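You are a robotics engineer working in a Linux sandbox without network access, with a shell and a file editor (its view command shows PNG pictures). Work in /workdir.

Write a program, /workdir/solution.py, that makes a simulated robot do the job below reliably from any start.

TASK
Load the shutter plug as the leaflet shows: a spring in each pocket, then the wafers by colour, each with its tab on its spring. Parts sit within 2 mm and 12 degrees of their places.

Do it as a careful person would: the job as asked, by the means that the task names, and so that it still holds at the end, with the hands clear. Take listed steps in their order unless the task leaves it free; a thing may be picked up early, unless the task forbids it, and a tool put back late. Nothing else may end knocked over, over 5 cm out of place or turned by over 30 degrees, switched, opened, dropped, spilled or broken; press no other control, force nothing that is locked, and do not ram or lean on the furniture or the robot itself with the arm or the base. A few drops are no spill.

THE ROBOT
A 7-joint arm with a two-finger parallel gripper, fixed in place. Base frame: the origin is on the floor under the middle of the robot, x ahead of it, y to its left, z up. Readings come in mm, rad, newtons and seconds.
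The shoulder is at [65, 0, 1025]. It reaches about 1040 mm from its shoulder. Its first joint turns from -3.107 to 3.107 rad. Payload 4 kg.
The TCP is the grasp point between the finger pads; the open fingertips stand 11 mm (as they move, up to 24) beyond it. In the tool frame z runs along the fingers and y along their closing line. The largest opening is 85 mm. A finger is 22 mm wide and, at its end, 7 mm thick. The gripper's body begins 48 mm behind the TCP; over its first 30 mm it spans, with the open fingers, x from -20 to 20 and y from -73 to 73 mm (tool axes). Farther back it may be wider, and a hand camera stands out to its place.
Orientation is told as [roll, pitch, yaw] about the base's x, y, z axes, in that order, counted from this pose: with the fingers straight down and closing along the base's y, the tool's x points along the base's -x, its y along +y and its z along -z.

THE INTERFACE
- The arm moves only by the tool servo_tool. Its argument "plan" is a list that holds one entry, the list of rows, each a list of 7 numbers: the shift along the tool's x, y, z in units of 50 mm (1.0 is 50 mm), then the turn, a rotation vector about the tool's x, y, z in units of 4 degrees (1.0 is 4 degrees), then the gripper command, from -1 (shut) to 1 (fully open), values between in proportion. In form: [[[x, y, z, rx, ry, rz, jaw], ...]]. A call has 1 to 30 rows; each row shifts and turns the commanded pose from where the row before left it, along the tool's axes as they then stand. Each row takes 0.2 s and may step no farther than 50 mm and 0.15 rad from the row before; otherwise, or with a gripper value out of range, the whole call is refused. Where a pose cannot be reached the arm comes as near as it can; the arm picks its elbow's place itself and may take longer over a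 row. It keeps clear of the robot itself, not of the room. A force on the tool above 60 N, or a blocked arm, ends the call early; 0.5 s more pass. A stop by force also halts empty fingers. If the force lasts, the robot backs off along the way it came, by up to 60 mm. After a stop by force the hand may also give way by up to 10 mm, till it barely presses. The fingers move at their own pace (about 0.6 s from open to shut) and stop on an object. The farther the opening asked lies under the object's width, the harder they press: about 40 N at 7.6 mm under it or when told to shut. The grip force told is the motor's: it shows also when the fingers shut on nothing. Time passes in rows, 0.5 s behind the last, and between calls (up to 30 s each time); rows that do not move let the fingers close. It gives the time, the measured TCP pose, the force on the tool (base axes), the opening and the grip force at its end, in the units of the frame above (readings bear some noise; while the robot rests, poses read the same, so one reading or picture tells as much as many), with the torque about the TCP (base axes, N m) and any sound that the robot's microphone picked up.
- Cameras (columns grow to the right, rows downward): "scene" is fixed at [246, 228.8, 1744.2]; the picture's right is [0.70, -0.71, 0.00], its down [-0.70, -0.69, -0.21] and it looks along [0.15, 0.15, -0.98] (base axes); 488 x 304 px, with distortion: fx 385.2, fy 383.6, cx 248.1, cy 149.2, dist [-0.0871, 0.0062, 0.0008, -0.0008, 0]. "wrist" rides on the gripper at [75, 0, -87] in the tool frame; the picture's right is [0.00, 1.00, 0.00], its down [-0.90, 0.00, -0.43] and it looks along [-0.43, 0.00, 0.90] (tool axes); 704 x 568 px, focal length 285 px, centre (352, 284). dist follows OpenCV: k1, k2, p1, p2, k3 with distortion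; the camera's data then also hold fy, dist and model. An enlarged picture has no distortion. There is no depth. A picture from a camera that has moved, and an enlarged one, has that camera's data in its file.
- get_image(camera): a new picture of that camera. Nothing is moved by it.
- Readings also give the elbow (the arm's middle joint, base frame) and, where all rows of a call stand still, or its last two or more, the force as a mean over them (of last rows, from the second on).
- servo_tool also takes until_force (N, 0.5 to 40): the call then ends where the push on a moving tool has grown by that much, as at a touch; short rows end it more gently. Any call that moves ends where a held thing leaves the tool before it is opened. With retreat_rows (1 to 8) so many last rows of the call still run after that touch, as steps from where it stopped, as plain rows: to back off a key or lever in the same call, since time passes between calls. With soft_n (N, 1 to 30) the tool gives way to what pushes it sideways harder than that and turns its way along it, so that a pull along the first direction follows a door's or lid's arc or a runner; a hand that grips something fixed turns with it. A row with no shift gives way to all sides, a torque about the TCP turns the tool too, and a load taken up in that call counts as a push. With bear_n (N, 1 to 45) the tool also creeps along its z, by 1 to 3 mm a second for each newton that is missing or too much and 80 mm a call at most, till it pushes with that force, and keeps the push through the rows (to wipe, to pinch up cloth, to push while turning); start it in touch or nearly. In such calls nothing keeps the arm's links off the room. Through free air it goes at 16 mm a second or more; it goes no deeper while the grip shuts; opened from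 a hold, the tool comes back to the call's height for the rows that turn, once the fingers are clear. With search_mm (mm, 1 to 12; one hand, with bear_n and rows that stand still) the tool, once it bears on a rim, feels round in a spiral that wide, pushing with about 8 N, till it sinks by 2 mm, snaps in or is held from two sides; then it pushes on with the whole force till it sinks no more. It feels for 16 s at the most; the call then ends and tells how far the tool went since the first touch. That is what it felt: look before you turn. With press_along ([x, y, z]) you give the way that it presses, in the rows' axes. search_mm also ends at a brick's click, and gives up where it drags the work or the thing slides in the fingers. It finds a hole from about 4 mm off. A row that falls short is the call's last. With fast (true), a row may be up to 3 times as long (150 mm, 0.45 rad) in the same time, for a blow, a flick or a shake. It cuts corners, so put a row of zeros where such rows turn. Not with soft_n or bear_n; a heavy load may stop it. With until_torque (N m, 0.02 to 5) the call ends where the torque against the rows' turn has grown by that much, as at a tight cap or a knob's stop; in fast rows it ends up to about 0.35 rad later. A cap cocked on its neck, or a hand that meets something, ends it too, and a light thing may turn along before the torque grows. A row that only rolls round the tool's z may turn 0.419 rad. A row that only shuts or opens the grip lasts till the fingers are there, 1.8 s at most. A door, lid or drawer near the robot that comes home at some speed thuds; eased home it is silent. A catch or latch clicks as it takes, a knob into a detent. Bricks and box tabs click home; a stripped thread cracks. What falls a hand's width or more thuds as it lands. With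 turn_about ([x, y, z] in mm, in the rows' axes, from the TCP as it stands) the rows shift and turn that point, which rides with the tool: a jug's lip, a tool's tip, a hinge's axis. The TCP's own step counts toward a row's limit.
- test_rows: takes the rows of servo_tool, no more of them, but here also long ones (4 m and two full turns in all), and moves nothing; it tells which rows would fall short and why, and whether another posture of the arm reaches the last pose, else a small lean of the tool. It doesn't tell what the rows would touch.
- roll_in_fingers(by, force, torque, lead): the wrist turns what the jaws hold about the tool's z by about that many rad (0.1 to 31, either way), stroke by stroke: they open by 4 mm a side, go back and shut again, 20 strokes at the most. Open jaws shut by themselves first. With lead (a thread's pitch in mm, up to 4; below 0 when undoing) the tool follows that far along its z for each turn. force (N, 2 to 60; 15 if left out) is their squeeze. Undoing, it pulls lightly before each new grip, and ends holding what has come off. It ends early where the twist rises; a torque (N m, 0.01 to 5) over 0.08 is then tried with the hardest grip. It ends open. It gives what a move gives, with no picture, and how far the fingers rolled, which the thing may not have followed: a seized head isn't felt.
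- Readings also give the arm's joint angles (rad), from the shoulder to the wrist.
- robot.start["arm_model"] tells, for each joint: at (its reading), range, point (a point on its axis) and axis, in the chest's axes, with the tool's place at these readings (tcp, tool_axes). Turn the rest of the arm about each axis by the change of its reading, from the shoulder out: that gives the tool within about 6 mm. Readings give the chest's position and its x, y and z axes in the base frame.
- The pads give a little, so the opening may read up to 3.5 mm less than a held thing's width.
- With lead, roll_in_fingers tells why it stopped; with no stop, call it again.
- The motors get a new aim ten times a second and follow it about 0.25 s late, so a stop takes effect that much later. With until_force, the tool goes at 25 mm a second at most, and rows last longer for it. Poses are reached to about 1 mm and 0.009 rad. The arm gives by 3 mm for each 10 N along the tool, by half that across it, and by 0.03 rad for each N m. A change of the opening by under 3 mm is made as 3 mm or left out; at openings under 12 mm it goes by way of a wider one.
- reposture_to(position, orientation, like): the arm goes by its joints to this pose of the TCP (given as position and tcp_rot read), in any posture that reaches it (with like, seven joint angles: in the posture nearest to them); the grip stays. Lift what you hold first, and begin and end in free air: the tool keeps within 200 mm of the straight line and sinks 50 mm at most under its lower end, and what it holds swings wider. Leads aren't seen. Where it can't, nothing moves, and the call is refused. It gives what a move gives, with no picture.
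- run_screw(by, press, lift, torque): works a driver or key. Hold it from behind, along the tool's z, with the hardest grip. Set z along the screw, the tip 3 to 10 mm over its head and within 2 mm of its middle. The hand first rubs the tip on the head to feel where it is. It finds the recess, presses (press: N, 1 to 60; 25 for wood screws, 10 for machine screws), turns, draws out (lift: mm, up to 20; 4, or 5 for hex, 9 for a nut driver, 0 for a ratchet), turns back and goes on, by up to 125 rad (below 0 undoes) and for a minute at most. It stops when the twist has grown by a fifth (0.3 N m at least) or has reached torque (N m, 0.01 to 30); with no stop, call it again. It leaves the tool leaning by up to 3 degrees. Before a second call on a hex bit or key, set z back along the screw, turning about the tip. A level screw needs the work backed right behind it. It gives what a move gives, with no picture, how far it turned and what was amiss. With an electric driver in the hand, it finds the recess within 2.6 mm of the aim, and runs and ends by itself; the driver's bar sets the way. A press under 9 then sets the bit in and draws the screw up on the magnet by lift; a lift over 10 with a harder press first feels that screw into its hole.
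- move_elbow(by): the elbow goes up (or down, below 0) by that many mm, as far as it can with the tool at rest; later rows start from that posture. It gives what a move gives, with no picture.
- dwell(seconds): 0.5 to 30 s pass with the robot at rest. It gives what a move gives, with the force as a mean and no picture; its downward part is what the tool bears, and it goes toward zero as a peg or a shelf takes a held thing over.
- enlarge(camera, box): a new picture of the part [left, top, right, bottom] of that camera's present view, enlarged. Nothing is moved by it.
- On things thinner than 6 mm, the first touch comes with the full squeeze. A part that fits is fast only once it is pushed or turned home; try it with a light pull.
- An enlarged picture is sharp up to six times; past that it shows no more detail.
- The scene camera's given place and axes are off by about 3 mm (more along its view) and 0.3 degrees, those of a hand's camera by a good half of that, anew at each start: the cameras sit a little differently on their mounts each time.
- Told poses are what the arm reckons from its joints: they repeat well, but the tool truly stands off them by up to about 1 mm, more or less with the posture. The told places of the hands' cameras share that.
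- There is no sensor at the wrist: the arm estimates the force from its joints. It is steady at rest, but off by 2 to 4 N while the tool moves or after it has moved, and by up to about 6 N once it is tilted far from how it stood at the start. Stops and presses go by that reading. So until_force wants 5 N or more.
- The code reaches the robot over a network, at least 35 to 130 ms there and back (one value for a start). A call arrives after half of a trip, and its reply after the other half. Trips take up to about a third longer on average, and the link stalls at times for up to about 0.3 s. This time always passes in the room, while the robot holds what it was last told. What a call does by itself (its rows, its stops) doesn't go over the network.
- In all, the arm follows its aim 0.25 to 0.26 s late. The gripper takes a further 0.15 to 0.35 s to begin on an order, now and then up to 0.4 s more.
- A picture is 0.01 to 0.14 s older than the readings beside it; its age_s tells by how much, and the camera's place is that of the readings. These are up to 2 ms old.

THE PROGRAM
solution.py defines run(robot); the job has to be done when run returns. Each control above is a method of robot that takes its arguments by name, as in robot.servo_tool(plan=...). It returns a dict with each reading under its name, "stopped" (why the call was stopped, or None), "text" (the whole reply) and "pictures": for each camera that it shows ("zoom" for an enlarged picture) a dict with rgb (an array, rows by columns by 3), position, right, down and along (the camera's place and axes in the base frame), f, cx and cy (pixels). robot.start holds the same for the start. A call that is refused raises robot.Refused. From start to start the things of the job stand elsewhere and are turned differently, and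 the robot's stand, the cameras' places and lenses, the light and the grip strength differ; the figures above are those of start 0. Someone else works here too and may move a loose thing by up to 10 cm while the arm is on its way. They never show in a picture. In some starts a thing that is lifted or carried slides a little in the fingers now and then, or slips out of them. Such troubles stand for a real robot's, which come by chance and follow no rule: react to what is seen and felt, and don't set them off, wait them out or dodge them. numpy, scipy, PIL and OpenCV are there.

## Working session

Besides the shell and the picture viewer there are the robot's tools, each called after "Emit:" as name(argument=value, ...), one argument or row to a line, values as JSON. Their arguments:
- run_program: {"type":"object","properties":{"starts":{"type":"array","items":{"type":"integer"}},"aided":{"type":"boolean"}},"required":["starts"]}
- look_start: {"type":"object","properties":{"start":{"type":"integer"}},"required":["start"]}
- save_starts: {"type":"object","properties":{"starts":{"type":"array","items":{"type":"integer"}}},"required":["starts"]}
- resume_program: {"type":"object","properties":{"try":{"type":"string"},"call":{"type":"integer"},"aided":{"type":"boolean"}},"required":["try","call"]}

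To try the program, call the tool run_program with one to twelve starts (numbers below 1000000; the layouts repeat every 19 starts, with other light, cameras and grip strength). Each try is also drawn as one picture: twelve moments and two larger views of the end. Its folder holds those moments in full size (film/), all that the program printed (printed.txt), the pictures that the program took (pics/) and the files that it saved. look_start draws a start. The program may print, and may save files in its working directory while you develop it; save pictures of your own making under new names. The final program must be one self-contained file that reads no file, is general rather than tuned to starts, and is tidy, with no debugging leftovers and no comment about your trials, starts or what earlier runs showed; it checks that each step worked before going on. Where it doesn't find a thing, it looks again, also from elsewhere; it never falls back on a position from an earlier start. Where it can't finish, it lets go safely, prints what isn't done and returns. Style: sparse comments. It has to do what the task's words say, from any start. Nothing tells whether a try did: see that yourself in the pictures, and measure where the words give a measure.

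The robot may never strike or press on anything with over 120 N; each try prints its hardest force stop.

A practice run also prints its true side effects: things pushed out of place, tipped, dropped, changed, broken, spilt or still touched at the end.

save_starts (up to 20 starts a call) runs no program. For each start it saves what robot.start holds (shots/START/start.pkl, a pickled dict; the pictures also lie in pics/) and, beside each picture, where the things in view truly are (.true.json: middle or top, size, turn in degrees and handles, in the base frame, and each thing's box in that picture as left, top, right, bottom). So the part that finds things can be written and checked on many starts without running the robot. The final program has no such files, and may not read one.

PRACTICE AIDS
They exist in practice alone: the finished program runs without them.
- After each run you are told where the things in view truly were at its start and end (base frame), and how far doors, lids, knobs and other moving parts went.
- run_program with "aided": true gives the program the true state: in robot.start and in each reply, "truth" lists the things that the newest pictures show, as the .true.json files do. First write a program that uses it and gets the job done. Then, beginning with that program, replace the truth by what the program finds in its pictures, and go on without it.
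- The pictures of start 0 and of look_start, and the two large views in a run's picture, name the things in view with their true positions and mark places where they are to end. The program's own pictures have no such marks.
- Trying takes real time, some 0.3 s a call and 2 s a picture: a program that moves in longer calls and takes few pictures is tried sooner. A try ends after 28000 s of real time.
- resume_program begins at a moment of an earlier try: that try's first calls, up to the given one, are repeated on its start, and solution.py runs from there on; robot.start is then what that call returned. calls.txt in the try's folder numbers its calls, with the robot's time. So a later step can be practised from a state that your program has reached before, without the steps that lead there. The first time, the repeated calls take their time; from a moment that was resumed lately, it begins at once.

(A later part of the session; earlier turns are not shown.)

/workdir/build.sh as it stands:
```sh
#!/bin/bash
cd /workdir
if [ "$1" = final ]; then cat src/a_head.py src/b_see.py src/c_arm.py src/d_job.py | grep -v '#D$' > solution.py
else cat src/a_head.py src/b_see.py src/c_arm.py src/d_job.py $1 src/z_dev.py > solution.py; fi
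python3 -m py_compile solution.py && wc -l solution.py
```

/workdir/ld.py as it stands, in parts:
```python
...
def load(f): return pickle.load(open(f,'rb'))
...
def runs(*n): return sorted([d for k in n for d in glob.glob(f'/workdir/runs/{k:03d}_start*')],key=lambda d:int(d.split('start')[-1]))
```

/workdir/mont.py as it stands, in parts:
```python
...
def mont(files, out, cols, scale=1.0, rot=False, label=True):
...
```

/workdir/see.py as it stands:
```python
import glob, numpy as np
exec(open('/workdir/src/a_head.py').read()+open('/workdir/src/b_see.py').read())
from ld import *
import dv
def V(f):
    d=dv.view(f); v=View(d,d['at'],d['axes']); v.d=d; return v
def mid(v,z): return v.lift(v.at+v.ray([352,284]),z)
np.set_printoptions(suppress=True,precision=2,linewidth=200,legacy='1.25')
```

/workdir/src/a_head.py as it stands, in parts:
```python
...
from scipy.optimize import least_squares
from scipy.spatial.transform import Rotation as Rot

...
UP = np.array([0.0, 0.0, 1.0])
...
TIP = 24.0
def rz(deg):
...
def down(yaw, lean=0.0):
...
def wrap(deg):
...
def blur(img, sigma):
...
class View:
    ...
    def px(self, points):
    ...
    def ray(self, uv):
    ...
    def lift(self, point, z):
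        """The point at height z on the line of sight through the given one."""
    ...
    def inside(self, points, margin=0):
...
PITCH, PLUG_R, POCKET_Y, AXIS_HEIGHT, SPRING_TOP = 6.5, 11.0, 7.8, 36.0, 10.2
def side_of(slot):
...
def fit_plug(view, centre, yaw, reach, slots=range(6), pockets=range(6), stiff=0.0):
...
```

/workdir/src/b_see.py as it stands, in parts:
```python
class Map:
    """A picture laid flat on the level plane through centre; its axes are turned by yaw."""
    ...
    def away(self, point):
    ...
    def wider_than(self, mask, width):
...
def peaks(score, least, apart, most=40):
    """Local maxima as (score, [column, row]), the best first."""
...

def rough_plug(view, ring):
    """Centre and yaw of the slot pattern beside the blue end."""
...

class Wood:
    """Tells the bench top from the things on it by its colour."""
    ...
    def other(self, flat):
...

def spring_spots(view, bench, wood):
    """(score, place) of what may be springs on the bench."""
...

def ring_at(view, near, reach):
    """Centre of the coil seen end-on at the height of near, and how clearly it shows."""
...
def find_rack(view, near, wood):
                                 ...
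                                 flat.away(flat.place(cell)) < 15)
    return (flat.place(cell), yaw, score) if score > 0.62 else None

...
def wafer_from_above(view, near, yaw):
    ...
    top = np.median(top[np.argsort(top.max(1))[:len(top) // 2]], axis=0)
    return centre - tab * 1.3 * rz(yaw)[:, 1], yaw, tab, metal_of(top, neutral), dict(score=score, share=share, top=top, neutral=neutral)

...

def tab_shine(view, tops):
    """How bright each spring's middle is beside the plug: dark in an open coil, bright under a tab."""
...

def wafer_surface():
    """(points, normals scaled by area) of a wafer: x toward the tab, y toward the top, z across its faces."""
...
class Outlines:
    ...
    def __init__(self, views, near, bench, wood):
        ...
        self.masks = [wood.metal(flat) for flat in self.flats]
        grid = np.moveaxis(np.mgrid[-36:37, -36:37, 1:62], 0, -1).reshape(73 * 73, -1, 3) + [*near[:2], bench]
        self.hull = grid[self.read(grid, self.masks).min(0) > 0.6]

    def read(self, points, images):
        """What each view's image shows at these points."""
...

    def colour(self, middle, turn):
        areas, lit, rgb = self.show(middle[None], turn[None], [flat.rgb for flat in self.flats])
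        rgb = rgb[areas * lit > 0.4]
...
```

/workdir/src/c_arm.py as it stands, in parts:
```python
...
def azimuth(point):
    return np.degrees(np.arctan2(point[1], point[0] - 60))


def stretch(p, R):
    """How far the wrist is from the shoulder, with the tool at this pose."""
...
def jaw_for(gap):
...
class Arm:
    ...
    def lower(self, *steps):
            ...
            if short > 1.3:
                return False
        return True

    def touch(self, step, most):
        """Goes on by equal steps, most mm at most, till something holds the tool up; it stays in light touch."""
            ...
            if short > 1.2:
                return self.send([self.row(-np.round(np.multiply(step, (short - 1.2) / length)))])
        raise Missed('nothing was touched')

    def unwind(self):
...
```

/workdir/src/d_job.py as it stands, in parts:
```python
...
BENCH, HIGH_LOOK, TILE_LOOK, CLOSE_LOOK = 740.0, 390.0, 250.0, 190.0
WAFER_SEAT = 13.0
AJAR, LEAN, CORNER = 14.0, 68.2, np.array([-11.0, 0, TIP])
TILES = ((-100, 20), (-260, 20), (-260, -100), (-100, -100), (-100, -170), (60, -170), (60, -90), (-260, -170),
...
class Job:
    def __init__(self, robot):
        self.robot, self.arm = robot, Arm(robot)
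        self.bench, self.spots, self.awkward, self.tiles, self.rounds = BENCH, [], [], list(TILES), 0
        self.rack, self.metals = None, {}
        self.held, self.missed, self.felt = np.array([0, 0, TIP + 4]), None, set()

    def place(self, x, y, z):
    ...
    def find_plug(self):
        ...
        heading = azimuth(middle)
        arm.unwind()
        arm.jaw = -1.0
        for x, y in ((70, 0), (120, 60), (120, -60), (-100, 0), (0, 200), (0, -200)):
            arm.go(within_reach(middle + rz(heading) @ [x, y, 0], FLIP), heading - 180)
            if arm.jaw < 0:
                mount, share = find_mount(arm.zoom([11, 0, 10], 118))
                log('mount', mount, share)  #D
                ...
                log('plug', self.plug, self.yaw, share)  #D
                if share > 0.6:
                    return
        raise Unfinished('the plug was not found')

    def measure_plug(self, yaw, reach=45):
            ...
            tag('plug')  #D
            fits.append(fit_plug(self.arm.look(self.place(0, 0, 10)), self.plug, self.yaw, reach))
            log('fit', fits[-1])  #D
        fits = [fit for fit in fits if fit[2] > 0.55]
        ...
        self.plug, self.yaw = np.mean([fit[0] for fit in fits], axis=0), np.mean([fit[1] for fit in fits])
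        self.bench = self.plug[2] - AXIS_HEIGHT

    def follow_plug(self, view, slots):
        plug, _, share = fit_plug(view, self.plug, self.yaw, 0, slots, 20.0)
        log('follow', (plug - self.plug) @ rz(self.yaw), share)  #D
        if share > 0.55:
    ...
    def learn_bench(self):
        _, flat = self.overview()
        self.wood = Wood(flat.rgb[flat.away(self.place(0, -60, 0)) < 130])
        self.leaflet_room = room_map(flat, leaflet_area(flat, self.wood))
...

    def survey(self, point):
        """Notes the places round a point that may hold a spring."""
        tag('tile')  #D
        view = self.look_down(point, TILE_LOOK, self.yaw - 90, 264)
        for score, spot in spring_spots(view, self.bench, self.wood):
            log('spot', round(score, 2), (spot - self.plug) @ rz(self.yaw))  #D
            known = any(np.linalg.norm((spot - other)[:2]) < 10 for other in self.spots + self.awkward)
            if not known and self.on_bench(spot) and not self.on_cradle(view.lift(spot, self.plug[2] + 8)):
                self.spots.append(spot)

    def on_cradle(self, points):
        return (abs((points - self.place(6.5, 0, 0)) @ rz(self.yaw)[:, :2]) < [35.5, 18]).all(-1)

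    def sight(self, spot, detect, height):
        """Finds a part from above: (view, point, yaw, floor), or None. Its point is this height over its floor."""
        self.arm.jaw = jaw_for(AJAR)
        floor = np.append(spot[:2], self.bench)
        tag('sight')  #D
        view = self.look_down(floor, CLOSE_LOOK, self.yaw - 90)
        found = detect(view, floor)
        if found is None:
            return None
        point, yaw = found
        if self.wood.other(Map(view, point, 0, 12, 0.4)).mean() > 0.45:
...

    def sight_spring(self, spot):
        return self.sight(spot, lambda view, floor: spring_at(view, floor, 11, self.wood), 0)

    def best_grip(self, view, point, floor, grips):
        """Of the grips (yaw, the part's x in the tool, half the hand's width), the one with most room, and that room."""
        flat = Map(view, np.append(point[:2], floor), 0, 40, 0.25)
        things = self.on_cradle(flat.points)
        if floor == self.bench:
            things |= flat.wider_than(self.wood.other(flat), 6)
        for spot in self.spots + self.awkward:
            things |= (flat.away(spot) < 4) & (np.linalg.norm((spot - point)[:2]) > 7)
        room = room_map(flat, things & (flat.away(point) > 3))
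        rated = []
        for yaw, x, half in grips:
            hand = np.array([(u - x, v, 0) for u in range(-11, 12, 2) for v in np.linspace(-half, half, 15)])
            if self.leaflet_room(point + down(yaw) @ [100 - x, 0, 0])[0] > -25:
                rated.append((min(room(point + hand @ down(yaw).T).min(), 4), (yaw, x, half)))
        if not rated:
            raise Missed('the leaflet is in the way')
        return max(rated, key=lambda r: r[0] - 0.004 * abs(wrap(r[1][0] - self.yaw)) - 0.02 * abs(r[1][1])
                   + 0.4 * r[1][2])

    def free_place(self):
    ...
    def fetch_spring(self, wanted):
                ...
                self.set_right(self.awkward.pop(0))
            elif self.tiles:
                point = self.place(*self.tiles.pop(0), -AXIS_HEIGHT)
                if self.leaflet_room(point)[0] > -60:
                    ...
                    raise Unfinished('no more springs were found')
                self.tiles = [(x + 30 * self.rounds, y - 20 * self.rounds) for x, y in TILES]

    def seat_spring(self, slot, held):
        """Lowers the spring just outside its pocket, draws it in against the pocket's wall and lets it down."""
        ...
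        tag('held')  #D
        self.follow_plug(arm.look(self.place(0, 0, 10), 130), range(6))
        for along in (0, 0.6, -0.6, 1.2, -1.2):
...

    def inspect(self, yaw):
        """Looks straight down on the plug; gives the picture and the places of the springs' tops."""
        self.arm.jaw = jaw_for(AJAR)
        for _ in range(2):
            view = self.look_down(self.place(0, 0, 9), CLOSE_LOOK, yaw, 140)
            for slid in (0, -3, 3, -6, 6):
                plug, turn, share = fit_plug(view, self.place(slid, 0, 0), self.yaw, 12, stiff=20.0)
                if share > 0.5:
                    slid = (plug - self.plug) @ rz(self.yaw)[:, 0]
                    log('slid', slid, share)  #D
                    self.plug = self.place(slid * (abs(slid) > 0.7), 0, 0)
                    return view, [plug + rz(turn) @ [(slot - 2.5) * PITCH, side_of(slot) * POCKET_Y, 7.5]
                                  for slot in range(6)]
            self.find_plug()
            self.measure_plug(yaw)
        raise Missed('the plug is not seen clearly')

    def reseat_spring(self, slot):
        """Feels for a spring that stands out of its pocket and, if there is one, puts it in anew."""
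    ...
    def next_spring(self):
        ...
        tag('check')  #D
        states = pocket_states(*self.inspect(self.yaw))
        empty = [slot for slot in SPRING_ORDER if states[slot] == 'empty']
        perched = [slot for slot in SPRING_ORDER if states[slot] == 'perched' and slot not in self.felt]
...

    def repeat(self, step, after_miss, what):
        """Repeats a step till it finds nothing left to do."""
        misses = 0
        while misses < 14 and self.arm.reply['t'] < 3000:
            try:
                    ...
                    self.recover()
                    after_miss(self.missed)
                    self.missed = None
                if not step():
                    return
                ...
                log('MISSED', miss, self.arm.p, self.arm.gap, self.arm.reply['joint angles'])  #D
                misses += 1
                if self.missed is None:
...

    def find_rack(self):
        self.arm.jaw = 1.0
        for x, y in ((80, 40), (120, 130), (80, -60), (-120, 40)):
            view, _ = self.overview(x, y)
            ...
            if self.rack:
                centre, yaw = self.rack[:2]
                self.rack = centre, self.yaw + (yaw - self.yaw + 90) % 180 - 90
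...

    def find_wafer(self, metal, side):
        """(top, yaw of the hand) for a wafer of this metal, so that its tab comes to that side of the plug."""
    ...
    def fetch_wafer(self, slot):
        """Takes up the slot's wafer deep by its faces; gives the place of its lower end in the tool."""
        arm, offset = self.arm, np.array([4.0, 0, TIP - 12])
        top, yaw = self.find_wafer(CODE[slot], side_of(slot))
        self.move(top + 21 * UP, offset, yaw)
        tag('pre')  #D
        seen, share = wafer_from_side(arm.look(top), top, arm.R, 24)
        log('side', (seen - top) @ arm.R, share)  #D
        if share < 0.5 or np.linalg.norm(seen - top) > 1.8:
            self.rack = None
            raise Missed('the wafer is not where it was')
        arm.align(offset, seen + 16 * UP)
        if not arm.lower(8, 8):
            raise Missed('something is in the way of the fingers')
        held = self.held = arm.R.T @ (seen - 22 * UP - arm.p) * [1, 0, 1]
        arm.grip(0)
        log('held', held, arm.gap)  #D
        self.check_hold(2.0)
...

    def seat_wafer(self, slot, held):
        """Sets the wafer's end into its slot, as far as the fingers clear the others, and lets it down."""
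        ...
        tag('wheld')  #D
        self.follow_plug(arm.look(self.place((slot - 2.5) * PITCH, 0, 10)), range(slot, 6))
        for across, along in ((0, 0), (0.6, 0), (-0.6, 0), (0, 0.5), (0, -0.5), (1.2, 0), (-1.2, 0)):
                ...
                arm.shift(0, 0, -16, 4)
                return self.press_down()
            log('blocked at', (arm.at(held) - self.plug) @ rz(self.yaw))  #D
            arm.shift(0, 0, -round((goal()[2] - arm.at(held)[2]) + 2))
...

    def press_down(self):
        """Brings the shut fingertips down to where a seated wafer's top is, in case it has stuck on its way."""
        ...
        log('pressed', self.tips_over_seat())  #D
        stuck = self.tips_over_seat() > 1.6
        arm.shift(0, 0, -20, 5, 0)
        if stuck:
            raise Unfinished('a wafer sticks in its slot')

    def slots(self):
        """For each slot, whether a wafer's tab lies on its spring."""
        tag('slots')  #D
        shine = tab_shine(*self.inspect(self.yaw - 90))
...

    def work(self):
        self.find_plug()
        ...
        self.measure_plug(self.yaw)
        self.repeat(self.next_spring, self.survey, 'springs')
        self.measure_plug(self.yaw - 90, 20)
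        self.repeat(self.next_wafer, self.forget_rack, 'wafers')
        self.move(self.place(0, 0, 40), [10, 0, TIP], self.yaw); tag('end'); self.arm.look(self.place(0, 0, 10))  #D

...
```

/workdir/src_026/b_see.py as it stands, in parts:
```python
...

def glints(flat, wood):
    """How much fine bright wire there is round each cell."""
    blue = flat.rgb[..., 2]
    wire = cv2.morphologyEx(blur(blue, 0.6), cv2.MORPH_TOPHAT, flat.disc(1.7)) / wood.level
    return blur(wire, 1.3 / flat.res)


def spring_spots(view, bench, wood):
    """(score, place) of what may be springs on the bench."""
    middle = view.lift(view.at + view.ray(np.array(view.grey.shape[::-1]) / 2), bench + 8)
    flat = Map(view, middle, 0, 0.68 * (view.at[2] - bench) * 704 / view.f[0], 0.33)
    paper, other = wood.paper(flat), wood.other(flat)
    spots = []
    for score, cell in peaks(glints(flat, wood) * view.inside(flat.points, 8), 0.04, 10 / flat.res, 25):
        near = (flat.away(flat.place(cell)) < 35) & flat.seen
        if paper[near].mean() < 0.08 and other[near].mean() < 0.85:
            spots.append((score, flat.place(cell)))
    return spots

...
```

```bash
cd /workdir && python3 - <<'E'
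s=open('src/b_see.py').read()
a=s.index("def spring_spots("); b=s.index("def ring_at(")
s=s[:a]+'''def glints(flat, wood):
    return blur(wire(flat, wood), 1.3 / flat.res) / 0.04


def patches(flat, wood):
    return blur(np.float32(wood.metal(flat) > 0.7), 3.5 / flat.res) / 0.12


def spots_in(view, bench, wood, sign, apart):
    """Places on the bench, away from the leaflet, where the sign of a part reaches 1."""
    middle = view.lift(view.at + view.ray(np.array(view.grey.shape[::-1]) / 2), bench + 8)
    flat = Map(view, middle, 0, 0.68 * (view.at[2] - bench) * 704 / view.f[0], 0.33)
    score, paper = sign(flat, wood) * view.inside(flat.points, 8), wood.paper(flat)
    spots = [flat.place(cell) for _, cell in peaks(score, 1, apart / flat.res, 25)]
    return [spot for spot in spots if paper[(flat.away(spot) < 35) & flat.seen].mean() < 0.08]


'''+s[b:]
a=s.index("def tab_shine("); b=s.index("def wafer_surface(")
s=s[:a]+'''def slot_states(view, plug, yaw, neutral):
    """For each slot: None if it is empty, else its wafer's metal and whether the tab lies on the spring."""
    def patch(slot, y, z, half):
        centre = plug + rz(yaw) @ [(slot - 2.5) * PITCH, side_of(slot) * y, z]
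        return Map(view, centre, yaw, half, 0.1).rgb.reshape(-1, 3) / neutral.max()

    states = []
    for slot in range(6):
        top = np.median(np.vstack([patch(slot, y, 12.4, (0.5, 0.8)) for y in (-4.4, 4.4)]), axis=0)
        tab = np.percentile(patch(slot, POCKET_Y, 7.5, 0.9).max(1), 65)
        log('slot', slot, top.max(), tab)  #D
        states.append((metal_of(top * neutral.max(), neutral), tab > 0.8) if top.max() > 0.6 else None)
    return states


'''+s[b:]
s=s.replace('''def rough_plug(view, ring):''','''def plug_grey(view, plug, yaw):
    return np.median(Map(view, plug + 9 * UP, yaw, (20, 9), 0.3).rgb.reshape(-1, 3), axis=0)


def rough_plug(view, ring):''')
s=s.replace(", dict(score=score, share=share, top=top, neutral=neutral)","")
s=s.replace("return (flat.place(cell), yaw, score) if score > 0.62 else None","log('rack score', score)  #D\n    return (flat.place(cell), yaw) if score > 0.62 else None")
s=s.replace('''    def colour(self, middle, turn):
''','''    def erase(self, middle, turn):
        for view, flat, mask in zip(self.views, self.flats, self.masks):
            cells = [(view.lift(point, self.near[2]) - self.near)[:2] / flat.res + flat.mid
                     for point in 1.15 * WAFER @ turn.T + middle]
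            cv2.fillConvexPoly(mask, cv2.convexHull(np.int32(cells)), 0.3)

    def colour(self, middle, turn):
''')
s=s.replace('''        grid = np.moveaxis(np.mgrid[-36:37, -36:37, 1:62], 0, -1).reshape(73 * 73, -1, 3) + [*near[:2], bench]
        self.hull = grid[self.read(grid, self.masks).min(0) > 0.6]

''','''        self.solid = self.hull(36)

    def hull(self, half):
        """The points of space that show as metal in all views."""
        grid = np.moveaxis(np.mgrid[-half:half + 1, -half:half + 1, 1:45], 0, -1).reshape(-1, 44, 3)
        grid = grid + [*self.near[:2], self.bench]
        return grid[self.read(grid, self.masks).min(0) > 0.6]

''')
open('src/b_see.py','w').write(s)

s=open('src/d_job.py').read()
def rep(a,b,n=1):
    global s
    assert s.count(a)>=1, a
    s=s.replace(a,b)
def cut(a,b,new):
    global s
    i=s.index(a); j=s.index(b,i); s=s[:i]+new+s[j:]
rep("""        self.held, self.missed, self.felt = np.array([0, 0, TIP + 4]), None, set()
""","""        self.held, self.missed, self.felt, self.open = np.array([0, 0, TIP + 4]), None, set(), list(range(6))
""")
rep("""            fits.append(fit_plug(self.arm.look(self.place(0, 0, 10)), self.plug, self.yaw, reach))
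""","""            view = self.arm.look(self.place(0, 0, 10))
            fits.append(fit_plug(view, self.plug, self.yaw, reach, self.open))
""")
rep("""        self.bench = self.plug[2] - AXIS_HEIGHT

    def follow_plug(self, view, slots):
        plug, _, share = fit_plug(view, self.plug, self.yaw, 0, slots, 20.0)
""","""        self.bench, self.neutral = self.plug[2] - AXIS_HEIGHT, plug_grey(view, self.plug, self.yaw)

    def follow_plug(self, view):
        plug, _, share = fit_plug(view, self.plug, self.yaw, 0, self.open, self.open, 20.0)
""")
rep("self.follow_plug(arm.look(self.place(0, 0, 10), 130), range(6))","self.follow_plug(arm.look(self.place(0, 0, 10), 130))")
rep("self.follow_plug(arm.look(self.place((slot - 2.5) * PITCH, 0, 10)), range(slot, 6))","self.follow_plug(arm.look(self.place((slot - 2.5) * PITCH, 0, 10)))")
rep("Wood(flat.rgb[flat.away(self.place(0, -60, 0)) < 130])","Wood(flat.rgb[flat.away(self.place(0, -60, 0)) < 130], self.neutral)")
rep("""                if share > 0.6:
                    return
""","""                if share > 0.6:
                    self.neutral = plug_grey(view, self.plug, self.yaw)
                    return
""")
rep("""        self.bench, self.neutral = self.plug[2] - AXIS_HEIGHT, plug_grey(view, self.plug, self.yaw)
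""","""        self.bench = self.plug[2] - AXIS_HEIGHT
""")
cut("    def survey(self, point):","    def on_cradle(",'''    def survey(self, point):
        """Notes the places round a point that may hold a part of the kind that is being loaded."""
        tag('tile')  #D
        view = self.look_down(point, TILE_LOOK, self.yaw - 90, 264)
        for spot in spots_in(view, self.bench, self.wood, self.sign, self.apart):
            log('spot', (spot - self.plug) @ rz(self.yaw))  #D
            known = any(np.linalg.norm((spot - other)[:2]) < 10 for other in self.spots + self.awkward)
            if not known and self.on_bench(spot) and not self.on_cradle(view.lift(spot, self.plug[2] + 8)):
                self.spots.append(spot)

    def survey_on(self, what):
        """Surveys the next part of the bench; when all were seen it begins anew, from other places."""
        if self.tiles:
            point = self.place(*self.tiles.pop(0), -AXIS_HEIGHT)
            if self.leaflet_room(point)[0] > -60:
                self.survey(point)
            return
        self.rounds += 1
        if self.rounds > 3:
            raise Unfinished(f'no {what} was found')
        self.tiles, self.metals = [(x + 30 * self.rounds, y - 20 * self.rounds) for x, y in TILES], {}

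''')
cut("    def sight(self, spot, detect, height):","    def best_grip(",'''    def sight_spring(self, spot):
        """Finds a spring from above: (view, point, yaw, floor), or None."""
        self.arm.jaw = jaw_for(AJAR)
        floor = np.append(spot[:2], self.bench)
        tag('sight')  #D
        view = self.look_down(floor, CLOSE_LOOK, self.yaw - 90)
        found = spring_at(view, floor, 11, self.wood)
        if found is None:
            return None
        point, yaw = found
        if self.wood.other(Map(view, point, 0, 12, 0.4)).mean() > 0.45:
            tag('sight2')  #D
            aside = self.look_down(point, CLOSE_LOOK, self.yaw - 90, aside=(0, 35))
            again = spring_at(aside, np.append(point[:2], self.bench), 11, self.wood)
            if again:
                rise = height_of(view, point, aside, again[0]) - point[2]
                log('rise', rise)  #D
                if 4 < rise < 45:
                    return view, view.lift(point, point[2] + rise), yaw, self.bench + rise
        return view, point, yaw, self.bench

''')
cut("            elif self.tiles:\n                point","    def seat_spring(","""            else:
                self.survey_on('further spring')

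""")
cut("    def inspect(self, yaw):","    def reseat_spring(",'''    def inspect(self, yaw):
        """Looks straight down on the plug, which may have slid in its cradle; gives the picture, its place and yaw."""
        self.arm.jaw = jaw_for(AJAR)
        for _ in range(2):
            view = self.look_down(self.place(0, 0, 9), CLOSE_LOOK, yaw, 140)
            plug, turn, share = max((fit_plug(view, self.place(slid, 0, 0), self.yaw, 12, self.open, stiff=20.0)
                                     for slid in range(-8, 9, 2)), key=lambda fit: fit[2])
            slid = (plug - self.plug) @ rz(self.yaw)[:, 0]
            log('slid', slid, share)  #D
            if share > 0.5:
                self.plug = self.place(slid * (abs(slid) > 0.7), 0, 0)
                return view, plug, turn
            self.find_plug()
            self.measure_plug(yaw)
        raise Missed('the plug is not seen clearly')

''')
rep("    def repeat(self, step, after_miss, what):","    def repeat(self, step, what):")
rep("""                    after_miss(self.missed)
                    self.missed = None
""","")
rep("""        arm.unwind()

    def find_rack""","""        arm.unwind()
        self.survey(self.missed)
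        self.spots.sort(key=lambda spot: np.linalg.norm((spot - self.missed)[:2]))
        self.missed, self.rack, self.metals = None, None, {}

    def find_rack""")
rep("centre, yaw = self.rack[:2]","centre, yaw = self.rack")
cut("    def find_wafer(self, metal, side):","    def seat_wafer(",'''    def racked_wafer(self, metal):
        """(top, direction of the tab) of a wafer of this metal in the rack, or None."""
        if self.rack is None:
            self.find_rack()
        self.arm.jaw = jaw_for(AJAR)
        for k in sorted(range(6), key=lambda k: self.metals.get(k) != metal):
            if self.metals.get(k, metal) != metal:
                continue
            centre, yaw = self.rack
            along = [(k - 2.5) * RACK_PITCH, 0, WAFER_TOP - RACK_HEIGHT]
            top = centre + rz(yaw) @ along
            tag('wafer')  #D
            found = wafer_from_above(self.look_down(top, CLOSE_LOOK, yaw - 90), top, yaw)
            log('wafer', k, found)  #D
            self.metals[k] = found and found[3]
            if found:
                top, yaw, tab = found[:3]
                self.rack = top - rz(yaw) @ along, yaw
                if self.metals[k] == metal:
                    self.metals[k] = None
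                    if tab:
                        return top, tab * rz(yaw)[:, 1]

    def sight_wafer(self, spot, metal):
        """Finds a loose wafer of this metal from three sides: (what was seen, its middle, its axes), or None."""
        self.arm.jaw = jaw_for(AJAR)
        near = np.append(spot[:2], self.bench + 15)
        views = [(tag('three'), self.look_down(near, CLOSE_LOOK, self.yaw - 90, 190, aside))[1]
                 for aside in ((0, 0), (50, 95), (50, -95))]
        seen = Outlines(views, near, self.bench, self.wood)
        for _ in range(3):
            seeds = seen.hull(12)
            if len(seeds) < 20:
                break
            middle, turn, share = seen.fit(seeds)
            log('pose', (middle - self.plug) @ rz(self.yaw) + [0, 0, 36], turn[2], share, len(seeds), metal_of(seen.colour(middle, turn), self.neutral))  #D
            if share < 0.72 or self.on_cradle(middle) and middle[2] > self.plug[2] - 8:
                break
            racked = turn[2, 1] > 0.98 and abs(middle[2] + 10.5 - self.bench - WAFER_TOP) < 2.2
            if not racked and metal_of(seen.colour(middle, turn), self.neutral) == metal:
                return seen, middle, turn
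            seen.erase(middle, turn)

    def things_round(self, seen, body):
        """Points on the tops of the things round a wafer."""
        flat = Map(seen.views[0], np.append(seen.near[:2], self.bench + RACK_HEIGHT), 0, 45, 1.0)
        plate = (abs((flat.points - self.plug) @ rz(self.yaw)[:, :2]) < PLATE + 4).all(-1)
        points = flat.points.copy()
        points[..., 2] = self.bench + np.select(
            [self.on_cradle(points), (abs((points - self.plug) @ rz(self.yaw)[:, :2]) < PLATE).all(-1),
             flat.wider_than(self.wood.other(flat), 12) & ~plate], [47, 8, RACK_HEIGHT])
        points = np.vstack([points.reshape(-1, 3), seen.solid])
        return points[cKDTree(body[:, :2]).query(points[:, :2])[0] > 2]

    def wafer_grip(self, things, body, yaw, x, faces):
        """Plans a grip from above with the wafer's middle at the tool's x: (depth, place of the tips, width)."""
        R = down(yaw)
        origin = body.mean(0) - x * R[:, 0]
        body = body[abs((body - origin) @ R[:, 0]) < 10]
        across = (body - origin) @ R[:, 1]
        origin, width = origin + (across.max() + across.min()) / 2 * R[:, 1], np.ptp(across)
        under = (abs((things - origin) @ R[:, :2]) < [12.5, max(width + 8, AJAR) / 2 + 8.5]).all(1)
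        tips = max(things[under, 2].max(initial=self.bench), body[:, 2].min(), body[:, 2].max() - 12)
        sides = [body] if faces else [body[across < across.min() + 1], body[across > across.max() - 1]]
        depth = min(side[:, 2].max() for side in sides) - tips
        clear = self.leaflet_room(origin + 100 * R[:, 0])[0] > -25
        return depth if clear else -99, np.append(origin[:2], tips), width

    def shift_wafer(self, things, body, turn, place, heading):
        """Moves a wafer, however it lies, to a place, with its top toward the heading."""
        arm, grips = self.arm, []
        for k in np.flatnonzero(abs(turn[2]) < 0.75):
            for yaw in bearing(turn[:, k]) + np.array([-90, 90]):
                for x in (0, 4, -4, 8, -8, 12, -12):
                    depth, tips, width = self.wafer_grip(things, body, yaw, x, k == 2)
                    merit = min(depth, 1) * 3 + min(depth, 8) / 4 - abs(x) / 12 - abs(wrap(yaw - self.yaw)) / 500
                    grips.append((merit + (0.5, 0, 2)[k], depth, tips, width, yaw))
        _, depth, tips, width, yaw = max(grips, key=lambda grip: grip[0])
        log('shift', depth, tips - body.mean(0), width, yaw)  #D
        if depth < -0.5:
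            raise Missed('the fingers have no room at the wafer')
        arm.jaw = jaw_for(max(width + 8, AJAR))
        over = np.append(tips[:2], body[:, 2].max() + 4)
        self.move(over + 6 * UP, [0, 0, TIP], yaw)
        arm.align([0, 0, TIP], over)
        arm.touch((0, 0, 2), over[2] - tips[2] + 3)
        tag('flat'); arm.look(body.mean(0), 160)  #D
        lean = LEAN if turn[2, 1] < -0.7 else 0
        heading += 0 if lean else yaw - bearing(turn[:, 1])
        ends = np.vstack([CORNER, (body - arm.p) @ arm.R * [1, 0, 1]])
        self.held = ends[ends[:, 2].argmax()]
        arm.grip(max(width - 5, 0))
        log('flat held', arm.gap, arm.at([0, 0, TIP]) - tips)  #D
        if not 1.2 < arm.gap < width + 2 or arm.shift(0, 0, -6)[2] < -3:
            arm.grip(arm.gap + 10)
            raise Missed('the fingers do not hold the wafer')
        self.set_down(place, ends[(ends @ down(heading, lean)[2]).argmin()], heading, lean)

    def stand_wafer(self, middle, turn, place):
        """Stands up a wafer that lies on a face or an edge."""
        flat, heading = abs(turn[2, 2]) > 0.7, bearing(turn[:, 1])
        rise = 0 if flat else np.degrees(np.arcsin(turn[2, 1]))
        point = np.append(middle[:2], self.bench) - (1.8 if flat else -2) * rz(heading)[:, 0]
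        self.take_by_corner(point, heading, 11.4 if flat else 2)
        foot = middle - 11 * turn[:, 1] - point
        self.set_down(place, CORNER + down(heading, LEAN).T @ foot * [1, 0, 1], heading, LEAN - 90 + rise, False)

    def loose_wafer(self, spot, slot):
        """(top, direction of the tab) once the slot's wafer at this spot stands ready to be taken, or None."""
        place = None
        for _ in range(6):
            found = self.sight_wafer(spot, CODE[slot])
            if found is None:
                if place is not None:
                    self.survey(place)
                return None
            seen, middle, turn = found
            body = WAFER @ turn.T + middle
            things = self.things_round(seen, body)
            self.spots = []
            if turn[2, 1] > 0.985:
                if self.wafer_grip(things, body, bearing(-side_of(slot) * turn[:, 0]), 4, True)[0] > 11:
                    return middle + 11 * turn[:, 1], turn[:, 0]
            if place is None:
                place, heading = self.free_place()
            level = abs(turn[2, 1]) < 0.3 and abs(turn[2, [0, 2]]).max() > 0.93
            if level and np.linalg.norm(middle - place) < 25 and abs(wrap(bearing(turn[:, 1]) - heading)) < 20:
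                self.stand_wafer(middle, turn, place)
            else:
                self.shift_wafer(things, body, turn, place, heading)
            spot = place
        raise Missed('the wafer does not stand up')

    def fetch_wafer(self, slot):
        """Takes up the slot's wafer deep by its faces; gives the place of its lower end in the tool."""
        arm, offset, found = self.arm, np.array([4.0, 0, TIP - 12]), None
        while found is None:
            loose = bool(self.spots)
            if loose:
                self.awkward.append(self.spots.pop(0))
                found = self.loose_wafer(self.awkward[-1], slot)
            else:
                found = self.racked_wafer(CODE[slot]) or self.survey_on(f'{CODE[slot]} wafer')
        self.spots, self.awkward = [], []
        top, tab = found
        self.move(top + 21 * UP, offset, bearing(-side_of(slot) * tab))
        if not loose:
            tag('pre')  #D
            seen, share = wafer_from_side(arm.look(top), top, arm.R, 24)
            log('side', (seen - top) @ arm.R, share)  #D
            if share < 0.5 or np.linalg.norm(seen - top) > 1.8:
                raise Missed('the wafer is not where it was')
            top = seen
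        arm.align(offset, top + 16 * UP)
        if not arm.lower(8, 8):
            raise Missed('something is in the way of the fingers')
        held = self.held = arm.R.T @ (top - 22 * UP - arm.p) * [1, 0, 1]
        arm.grip(0)
        log('held', held, arm.gap)  #D
        self.check_hold(2.0)
        arm.shift(0, 0, -15, 3, 0)
        return held

''')
rep("""                return self.press_down()
""","""                self.open.remove(slot)
                return self.press_down(slot)
""")
cut("    def press_down(self):","    def work(self):",'''    def press_down(self, slot):
        """Brings the shut fingertips down to where a seated wafer's top is, in case it has stuck on its way."""
        arm = self.arm
        tag('wcheck'); arm.look(arm.at([4, 0, 40]))  #D
        arm.grip(0)
        for _ in range(3):
            way = round(self.tips_over_seat() - 0.3)
            if way < 1 or arm.lower(*[3] * (way // 3), *[1] * (way % 3)):
                break
            log('stuck', self.tips_over_seat())  #D
            arm.shift(0, 0, -3)
        log('pressed', self.tips_over_seat())  #D
        if self.tips_over_seat() < 1.6:
            self.seated.add(slot)
        arm.shift(0, 0, -20, 5, 0)

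    def pull_wafer(self, slot):
        """Takes out a wafer that is not right in its slot and stands it on the bench."""
        arm, offset = self.arm, np.array([0, 0, TIP])
        top = self.place((slot - 2.5) * PITCH, 0, WAFER_SEAT)
        place, heading = self.free_place()
        arm.grip(9)
        self.move(top + 26 * UP, offset, self.yaw - 90)
        arm.align(offset, top + 20 * UP)
        arm.touch((0, 0, 2), 22)
        self.held = offset + [0, 0, 20]
        arm.grip(0)
        log('pulled', arm.gap, self.tips_over_seat())  #D
        self.check_hold(2.0)
        arm.shift(0, 0, -30, 3, 0)
        self.set_down(place, self.held, heading)
        self.survey(place)

    def next_wafer(self):
        """Loads one more wafer, or takes out one that is wrong; False when all are in."""
        tag('slots')  #D
        view, plug, yaw = self.inspect(self.yaw - 90)
        states = slot_states(view, plug, yaw, plug_grey(view, plug, yaw))
        log('tabs', states)  #D
        self.open = [slot for slot in range(6) if states[slot] is None]
        self.seated -= set(self.open)
        wrong = [slot for slot in range(6) if states[slot] and (states[slot] != (CODE[slot], True) or slot not in self.seated)]
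        if wrong:
            self.pull_wafer(wrong[0])
        elif self.open:
            self.seat_wafer(self.open[0], self.fetch_wafer(self.open[0]))
        return bool(wrong or self.open or self.seated != set(range(6)) or None in states)

''')
rep("""        self.repeat(self.next_spring, self.survey, 'springs')
        self.measure_plug(self.yaw - 90, 20)
        self.repeat(self.next_wafer, self.forget_rack, 'wafers')
""","""        self.search_for(glints, 10, (-100, 20))
        self.repeat(self.next_spring, 'springs')
        self.measure_plug(self.yaw - 90, 20)
        self.search_for(patches, 16, (100, -60))
        self.repeat(self.next_wafer, 'wafers')
""")
rep("self.bench, self.spots, self.awkward, self.tiles, self.rounds = BENCH, [], [], list(TILES), 0\n        self.rack, self.metals = None, {}","self.bench, self.rack, self.metals, self.seated = BENCH, None, {}, set()")
rep("    def survey(self, point):",'''    def search_for(self, sign, apart, first):
        """Begins the search for a new kind of part."""
        self.sign, self.apart, self.spots, self.awkward, self.rounds = sign, apart, [], [], 0
        self.tiles = list(TILES) if first in TILES else sorted(TILES, key=lambda tile: np.hypot(*np.subtract(tile, first)))

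    def survey(self, point):''')
rep("        states = pocket_states(*self.inspect(self.yaw))\n","""        view, plug, yaw = self.inspect(self.yaw)
        states = pocket_states(view, [plug + rz(yaw) @ [(slot - 2.5) * PITCH, side_of(slot) * POCKET_Y, 7.5]
                                      for slot in range(6)])
""")
rep("WAFER_SEAT = 13.0\n","WAFER_SEAT, PLATE = 13.0, np.array([55, 31.5])\n")
open('src/d_job.py','w').write(s)

s=open('src/c_arm.py').read()
rep('''def stretch(p, R):''','''def bearing(direction):
    return np.degrees(np.arctan2(direction[1], direction[0]))


def stretch(p, R):''')
rep("    return np.degrees(np.arctan2(point[1], point[0] - 60))","    return bearing(point - [60, 0, 0])")
rep("        raise Missed('nothing was touched')\n","        return False\n")
rep("                return self.send([self.row(-np.round(np.multiply(step, (short - 1.2) / length)))])\n","                self.send([self.row(-np.round(np.multiply(step, (short - 1.2) / length)))])\n                return True\n")
open('src/c_arm.py','w').write(s)
s=open('src/a_head.py').read()
rep("from scipy.spatial.transform","from scipy.spatial import cKDTree\nfrom scipy.spatial.transform")
open('src/a_head.py','w').write(s)
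E
grep -n "touch(" src/d_job.py
```

```text
225:        arm.touch(np.round(-2.2 * R[2]), 14)
245:        arm.touch((0, 0, 2), 12)
261:        arm.touch((-2, 0, 1), 12)
512:        arm.touch((0, 0, 2), over[2] - tips[2] + 3)
641:        arm.touch((0, 0, 2), 22)
```

```bash
cd /workdir && python3 - <<'E'
s=open('src/c_arm.py').read()
def rep(a,b,n=1):
    global s
    assert s.count(a)>=1, a
    s=s.replace(a,b)
def cut(a,b,new):
    global s
    i=s.index(a); j=s.index(b,i); s=s[:i]+new+s[j:]
rep("def touch(self, step, most):","def touch(self, step, most, needed=True):")
rep("                self.send([self.row(-np.round(np.multiply(step, (short - 1.2) / length)))])\n                return True\n        return False\n",
    "                return self.send([self.row(-np.round(np.multiply(step, (short - 1.2) / length)))])\n        if needed:\n            raise Missed('nothing was touched')\n")
open('src/c_arm.py','w').write(s)
s=open('src/d_job.py').read()
rep("arm.touch((0, 0, 2), over[2] - tips[2] + 3)","arm.touch((0, 0, 2), over[2] - tips[2] + 4, False)")
rep("arm.touch((0, 0, 2), 22)","arm.touch((0, 0, 2), 24)")
rep("arm.touch(np.round(-2.2 * R[2]), 14)","arm.touch(np.round(-2.2 * R[2]), 30)")
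cut("        ends = np.vstack([CORNER, (body","        arm.grip(max(width - 5, 0))\n        log('flat held', arm.gap, arm.at([0, 0, TIP])","""        body, up = (body - arm.p) @ arm.R, down(heading, lean)[2]
        self.held = np.array([body[:, 0].mean(), 0, max(body[:, 2].max(), TIP)])
        under = body.mean(0) + up * (min((body @ up).min(), CORNER @ up) - body.mean(0) @ up)
""")
rep("self.set_down(place, ends[(ends @ down(heading, lean)[2]).argmin()], heading, lean)","self.set_down(place, under, heading, lean)")
rep("grips.append((merit + (0.5, 0, 2)[k], depth","grips.append((merit + (0.5, 0, 2)[k] + self.chance.uniform(0, 0.3 * self.misses), depth")
rep("        misses = 0\n        while misses < 14","        self.misses = 0\n        while self.misses < 14")
rep("                misses += 1","                self.misses += 1")
rep("self.bench, self.rack, self.metals, self.seated = BENCH, None, {}, set()","self.bench, self.rack, self.metals, self.seated = BENCH, None, {}, set()\n        self.chance, self.misses = np.random.default_rng(0), 0")
cut("    def search_for(self","    def survey(self",'''    def search_for(self, sign, apart, tiles):
        """Begins the search for a new kind of part."""
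        self.sign, self.apart, self.tiles, self.rounds = sign, apart, list(tiles), 0
        self.spots, self.awkward, self.dismissed = [], [], []

''')
rep("for other in self.spots + self.awkward)\n            if not known","for other in self.spots + self.awkward + self.dismissed)\n            if not known")
rep("        self.tiles, self.metals = [(x + 30 * self.rounds, y - 20 * self.rounds) for x, y in TILES], {}\n",
    "        self.tiles = [(x + 30 * self.rounds, y - 20 * self.rounds) for x, y in TILES]\n        self.dismissed, self.rack = [], None\n")
rep("""        arm.unwind()
        self.survey(self.missed)
""","""        arm.unwind()
        self.dismissed, self.rack = [], None
        self.survey(self.missed)
""")
rep("self.missed, self.rack, self.metals = None, None, {}","self.missed = None")
rep("""    def find_rack(self):
        self.arm.jaw = 1.0
""","""    def find_rack(self):
        self.arm.jaw, self.metals = 1.0, {}
""")
cut("        arm, offset, found = self.arm, np.array([4.0, 0, TIP - 12]), None","        top, tab = found",'''        arm, offset = self.arm, np.array([4.0, 0, TIP - 12])
        found, stale = None, self.rack is not None
        while found is None:
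            loose = bool(self.spots)
            if loose:
                self.dismissed.append(self.spots.pop(0))
                found = self.loose_wafer(self.dismissed[-1], slot)
            else:
                found = self.racked_wafer(CODE[slot])
                if found is None and stale:
                    self.rack, stale = None, False
                elif found is None:
                    self.survey_on(f'{CODE[slot]} wafer')
        self.dismissed = []
''')
rep("""                self.open.remove(slot)
                return self.press_down(slot)
""","""                return self.press_down(slot)
""")
cut("        if self.tips_over_seat() < 1.6:","    def pull_wafer(",'''        stuck = self.tips_over_seat() > 1.6
        arm.shift(0, 0, -20, 5, 0)
        if stuck:
            return self.pull_wafer(slot)
        self.seated.add(slot)
        self.open = [other for other in self.open if other != slot]

''')
cut("        wrong = [slot for slot in range(6) if states","    def work(self):",'''        for slot in range(6):
            if states[slot] not in (None, (CODE[slot], True)):
                self.pull_wafer(slot)
                return True
            if states[slot] and slot not in self.seated:
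                self.move(self.place((slot - 2.5) * PITCH, 0, 32), [4, 0, TIP], self.yaw - 90)
                self.press_down(slot)
                return True
        if self.open:
            self.seat_wafer(self.open[0], self.fetch_wafer(self.open[0]))
        return None in states

''')
rep("self.search_for(glints, 10, (-100, 20))","self.search_for(glints, 10, TILES)")
rep("self.search_for(patches, 16, (100, -60))","self.search_for(patches, 16, sorted(TILES, key=lambda tile: np.hypot(tile[0] - 100, tile[1] + 60)))")
open('src/d_job.py','w').write(s)
E
./build.sh && cat > /tmp/t.py <<'E'
from see import *
import pickle
ims=[]
for d in runs(30):
    st=pickle.load(open(d+'/state.pkl','rb')); pv=V(sorted(glob.glob(d+'/v*_plug.png'))[-1])
    w=Wood.__new__(Wood); w.warm,w.grey,w.neutral=st['warm'],st['grey'],plug_grey(pv,st['plug'],st['yaw'])
    fs=sorted(glob.glob(d+'/v*_tile.png'))
    for f in (fs[2],fs[-1]):
        v=V(f); sp=spots_in(v,st['bench'],w,patches,16); im=cv2.imread(f)
        for p in sp: cv2.circle(im,tuple(int(x) for x in v.px(p)),16,(0,0,255),2)
        print(d[-2:],[tuple(((v.lift(p,st['bench']+12)-st['plug'])@rz(st['yaw']))[:2].round().astype(int).tolist()) for p in sp if (abs(((p-st['plug'])@rz(st['yaw']))[:2]-0)<[60,35]).all()])
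        ims.append(cv2.resize(im,None,fx=.68,fy=.68))
mont(ims,'/tmp/a.png',4)
E
python3 -c "import os;exec(open('/tmp/t.py').read())"
```

```text
1489 solution.py
t1 []
t1 [(31, 23), (47, 10), (46, -7), (-29, 24), (16, 24), (47, 26), (-46, 24), (48, -22), (-13, 26), (25, 0), (-48, 9), (1, 18), (34, -16), (5, 1), (12, -16), (-45, -22), (-3, -16), (-49, -7), (-24, 0), (-19, -16)]
t5 [(54, -29)]
t5 [(-44, 8), (32, 22), (-30, 23), (46, 11), (16, 22), (1, 23), (47, -6), (-15, 20), (-46, 23), (-45, -8), (48, -22), (47, 27), (34, -15), (27, 0), (12, -16), (-3, -16), (-44, -24), (-23, 0), (-19, -16), (7, 1), (-8, 3)]
t6 []
t6 [(-30, 23), (31, 23), (-46, 10), (-11, 24), (16, 24), (46, 3), (47, 23), (-46, 25), (36, -9), (2, 16), (47, -21), (23, 0), (-45, -21), (-24, -1), (-8, 0), (7, -1), (-48, -6), (2, 32), (56, -8)]
t9 []
t9 [(-44, 7), (32, 22), (-30, 23), (-45, -9), (31, -23), (46, 11), (46, -8), (16, 23), (-10, 23), (-46, 23), (47, -24), (-31, -21), (47, 27), (16, -20), (26, 1), (-15, -16), (0, -16), (3, 15), (-24, 1), (-46, -25), (-9, 4), (7, -1)]
11 []
11 [(32, 23), (-45, 9), (-30, 23), (46, 11), (46, -8), (-46, -7), (16, 23), (-3, 24), (-45, 25), (33, -20), (49, -23), (47, 27), (25, 1), (-16, 15), (14, -16), (-15, -16), (-45, -22), (-25, 1), (6, 1), (-17, 32)]
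14 []
14 [(32, 23), (-29, 24), (47, 11), (17, 24), (-14, 24), (-46, 9), (-45, 25), (1, 20), (50, -4), (48, 27), (35, -10), (32, 6), (47, -21), (-44, -22), (-24, -1), (7, 0), (-9, 3), (19, -10)]
15 []
15 [(31, 23), (-30, 23), (-46, 9), (46, 11), (46, -7), (15, 23), (-47, -7), (-46, 24), (-14, 24), (48, -23), (46, 26), (0, 18), (32, -22), (26, 1), (17, -16), (2, -16), (-45, -23), (-14, -16), (-23, 1)]
17 []
17 [(31, 23), (-30, 23), (46, 11), (16, 23), (-46, 10), (47, -5), (-14, 24), (-46, 25), (1, 20), (47, 27), (47, -21), (25, -1), (-48, -6), (-45, -22), (-25, 0), (33, -14), (17, -16), (-9, 0), (6, -1), (-1, -14)]
```

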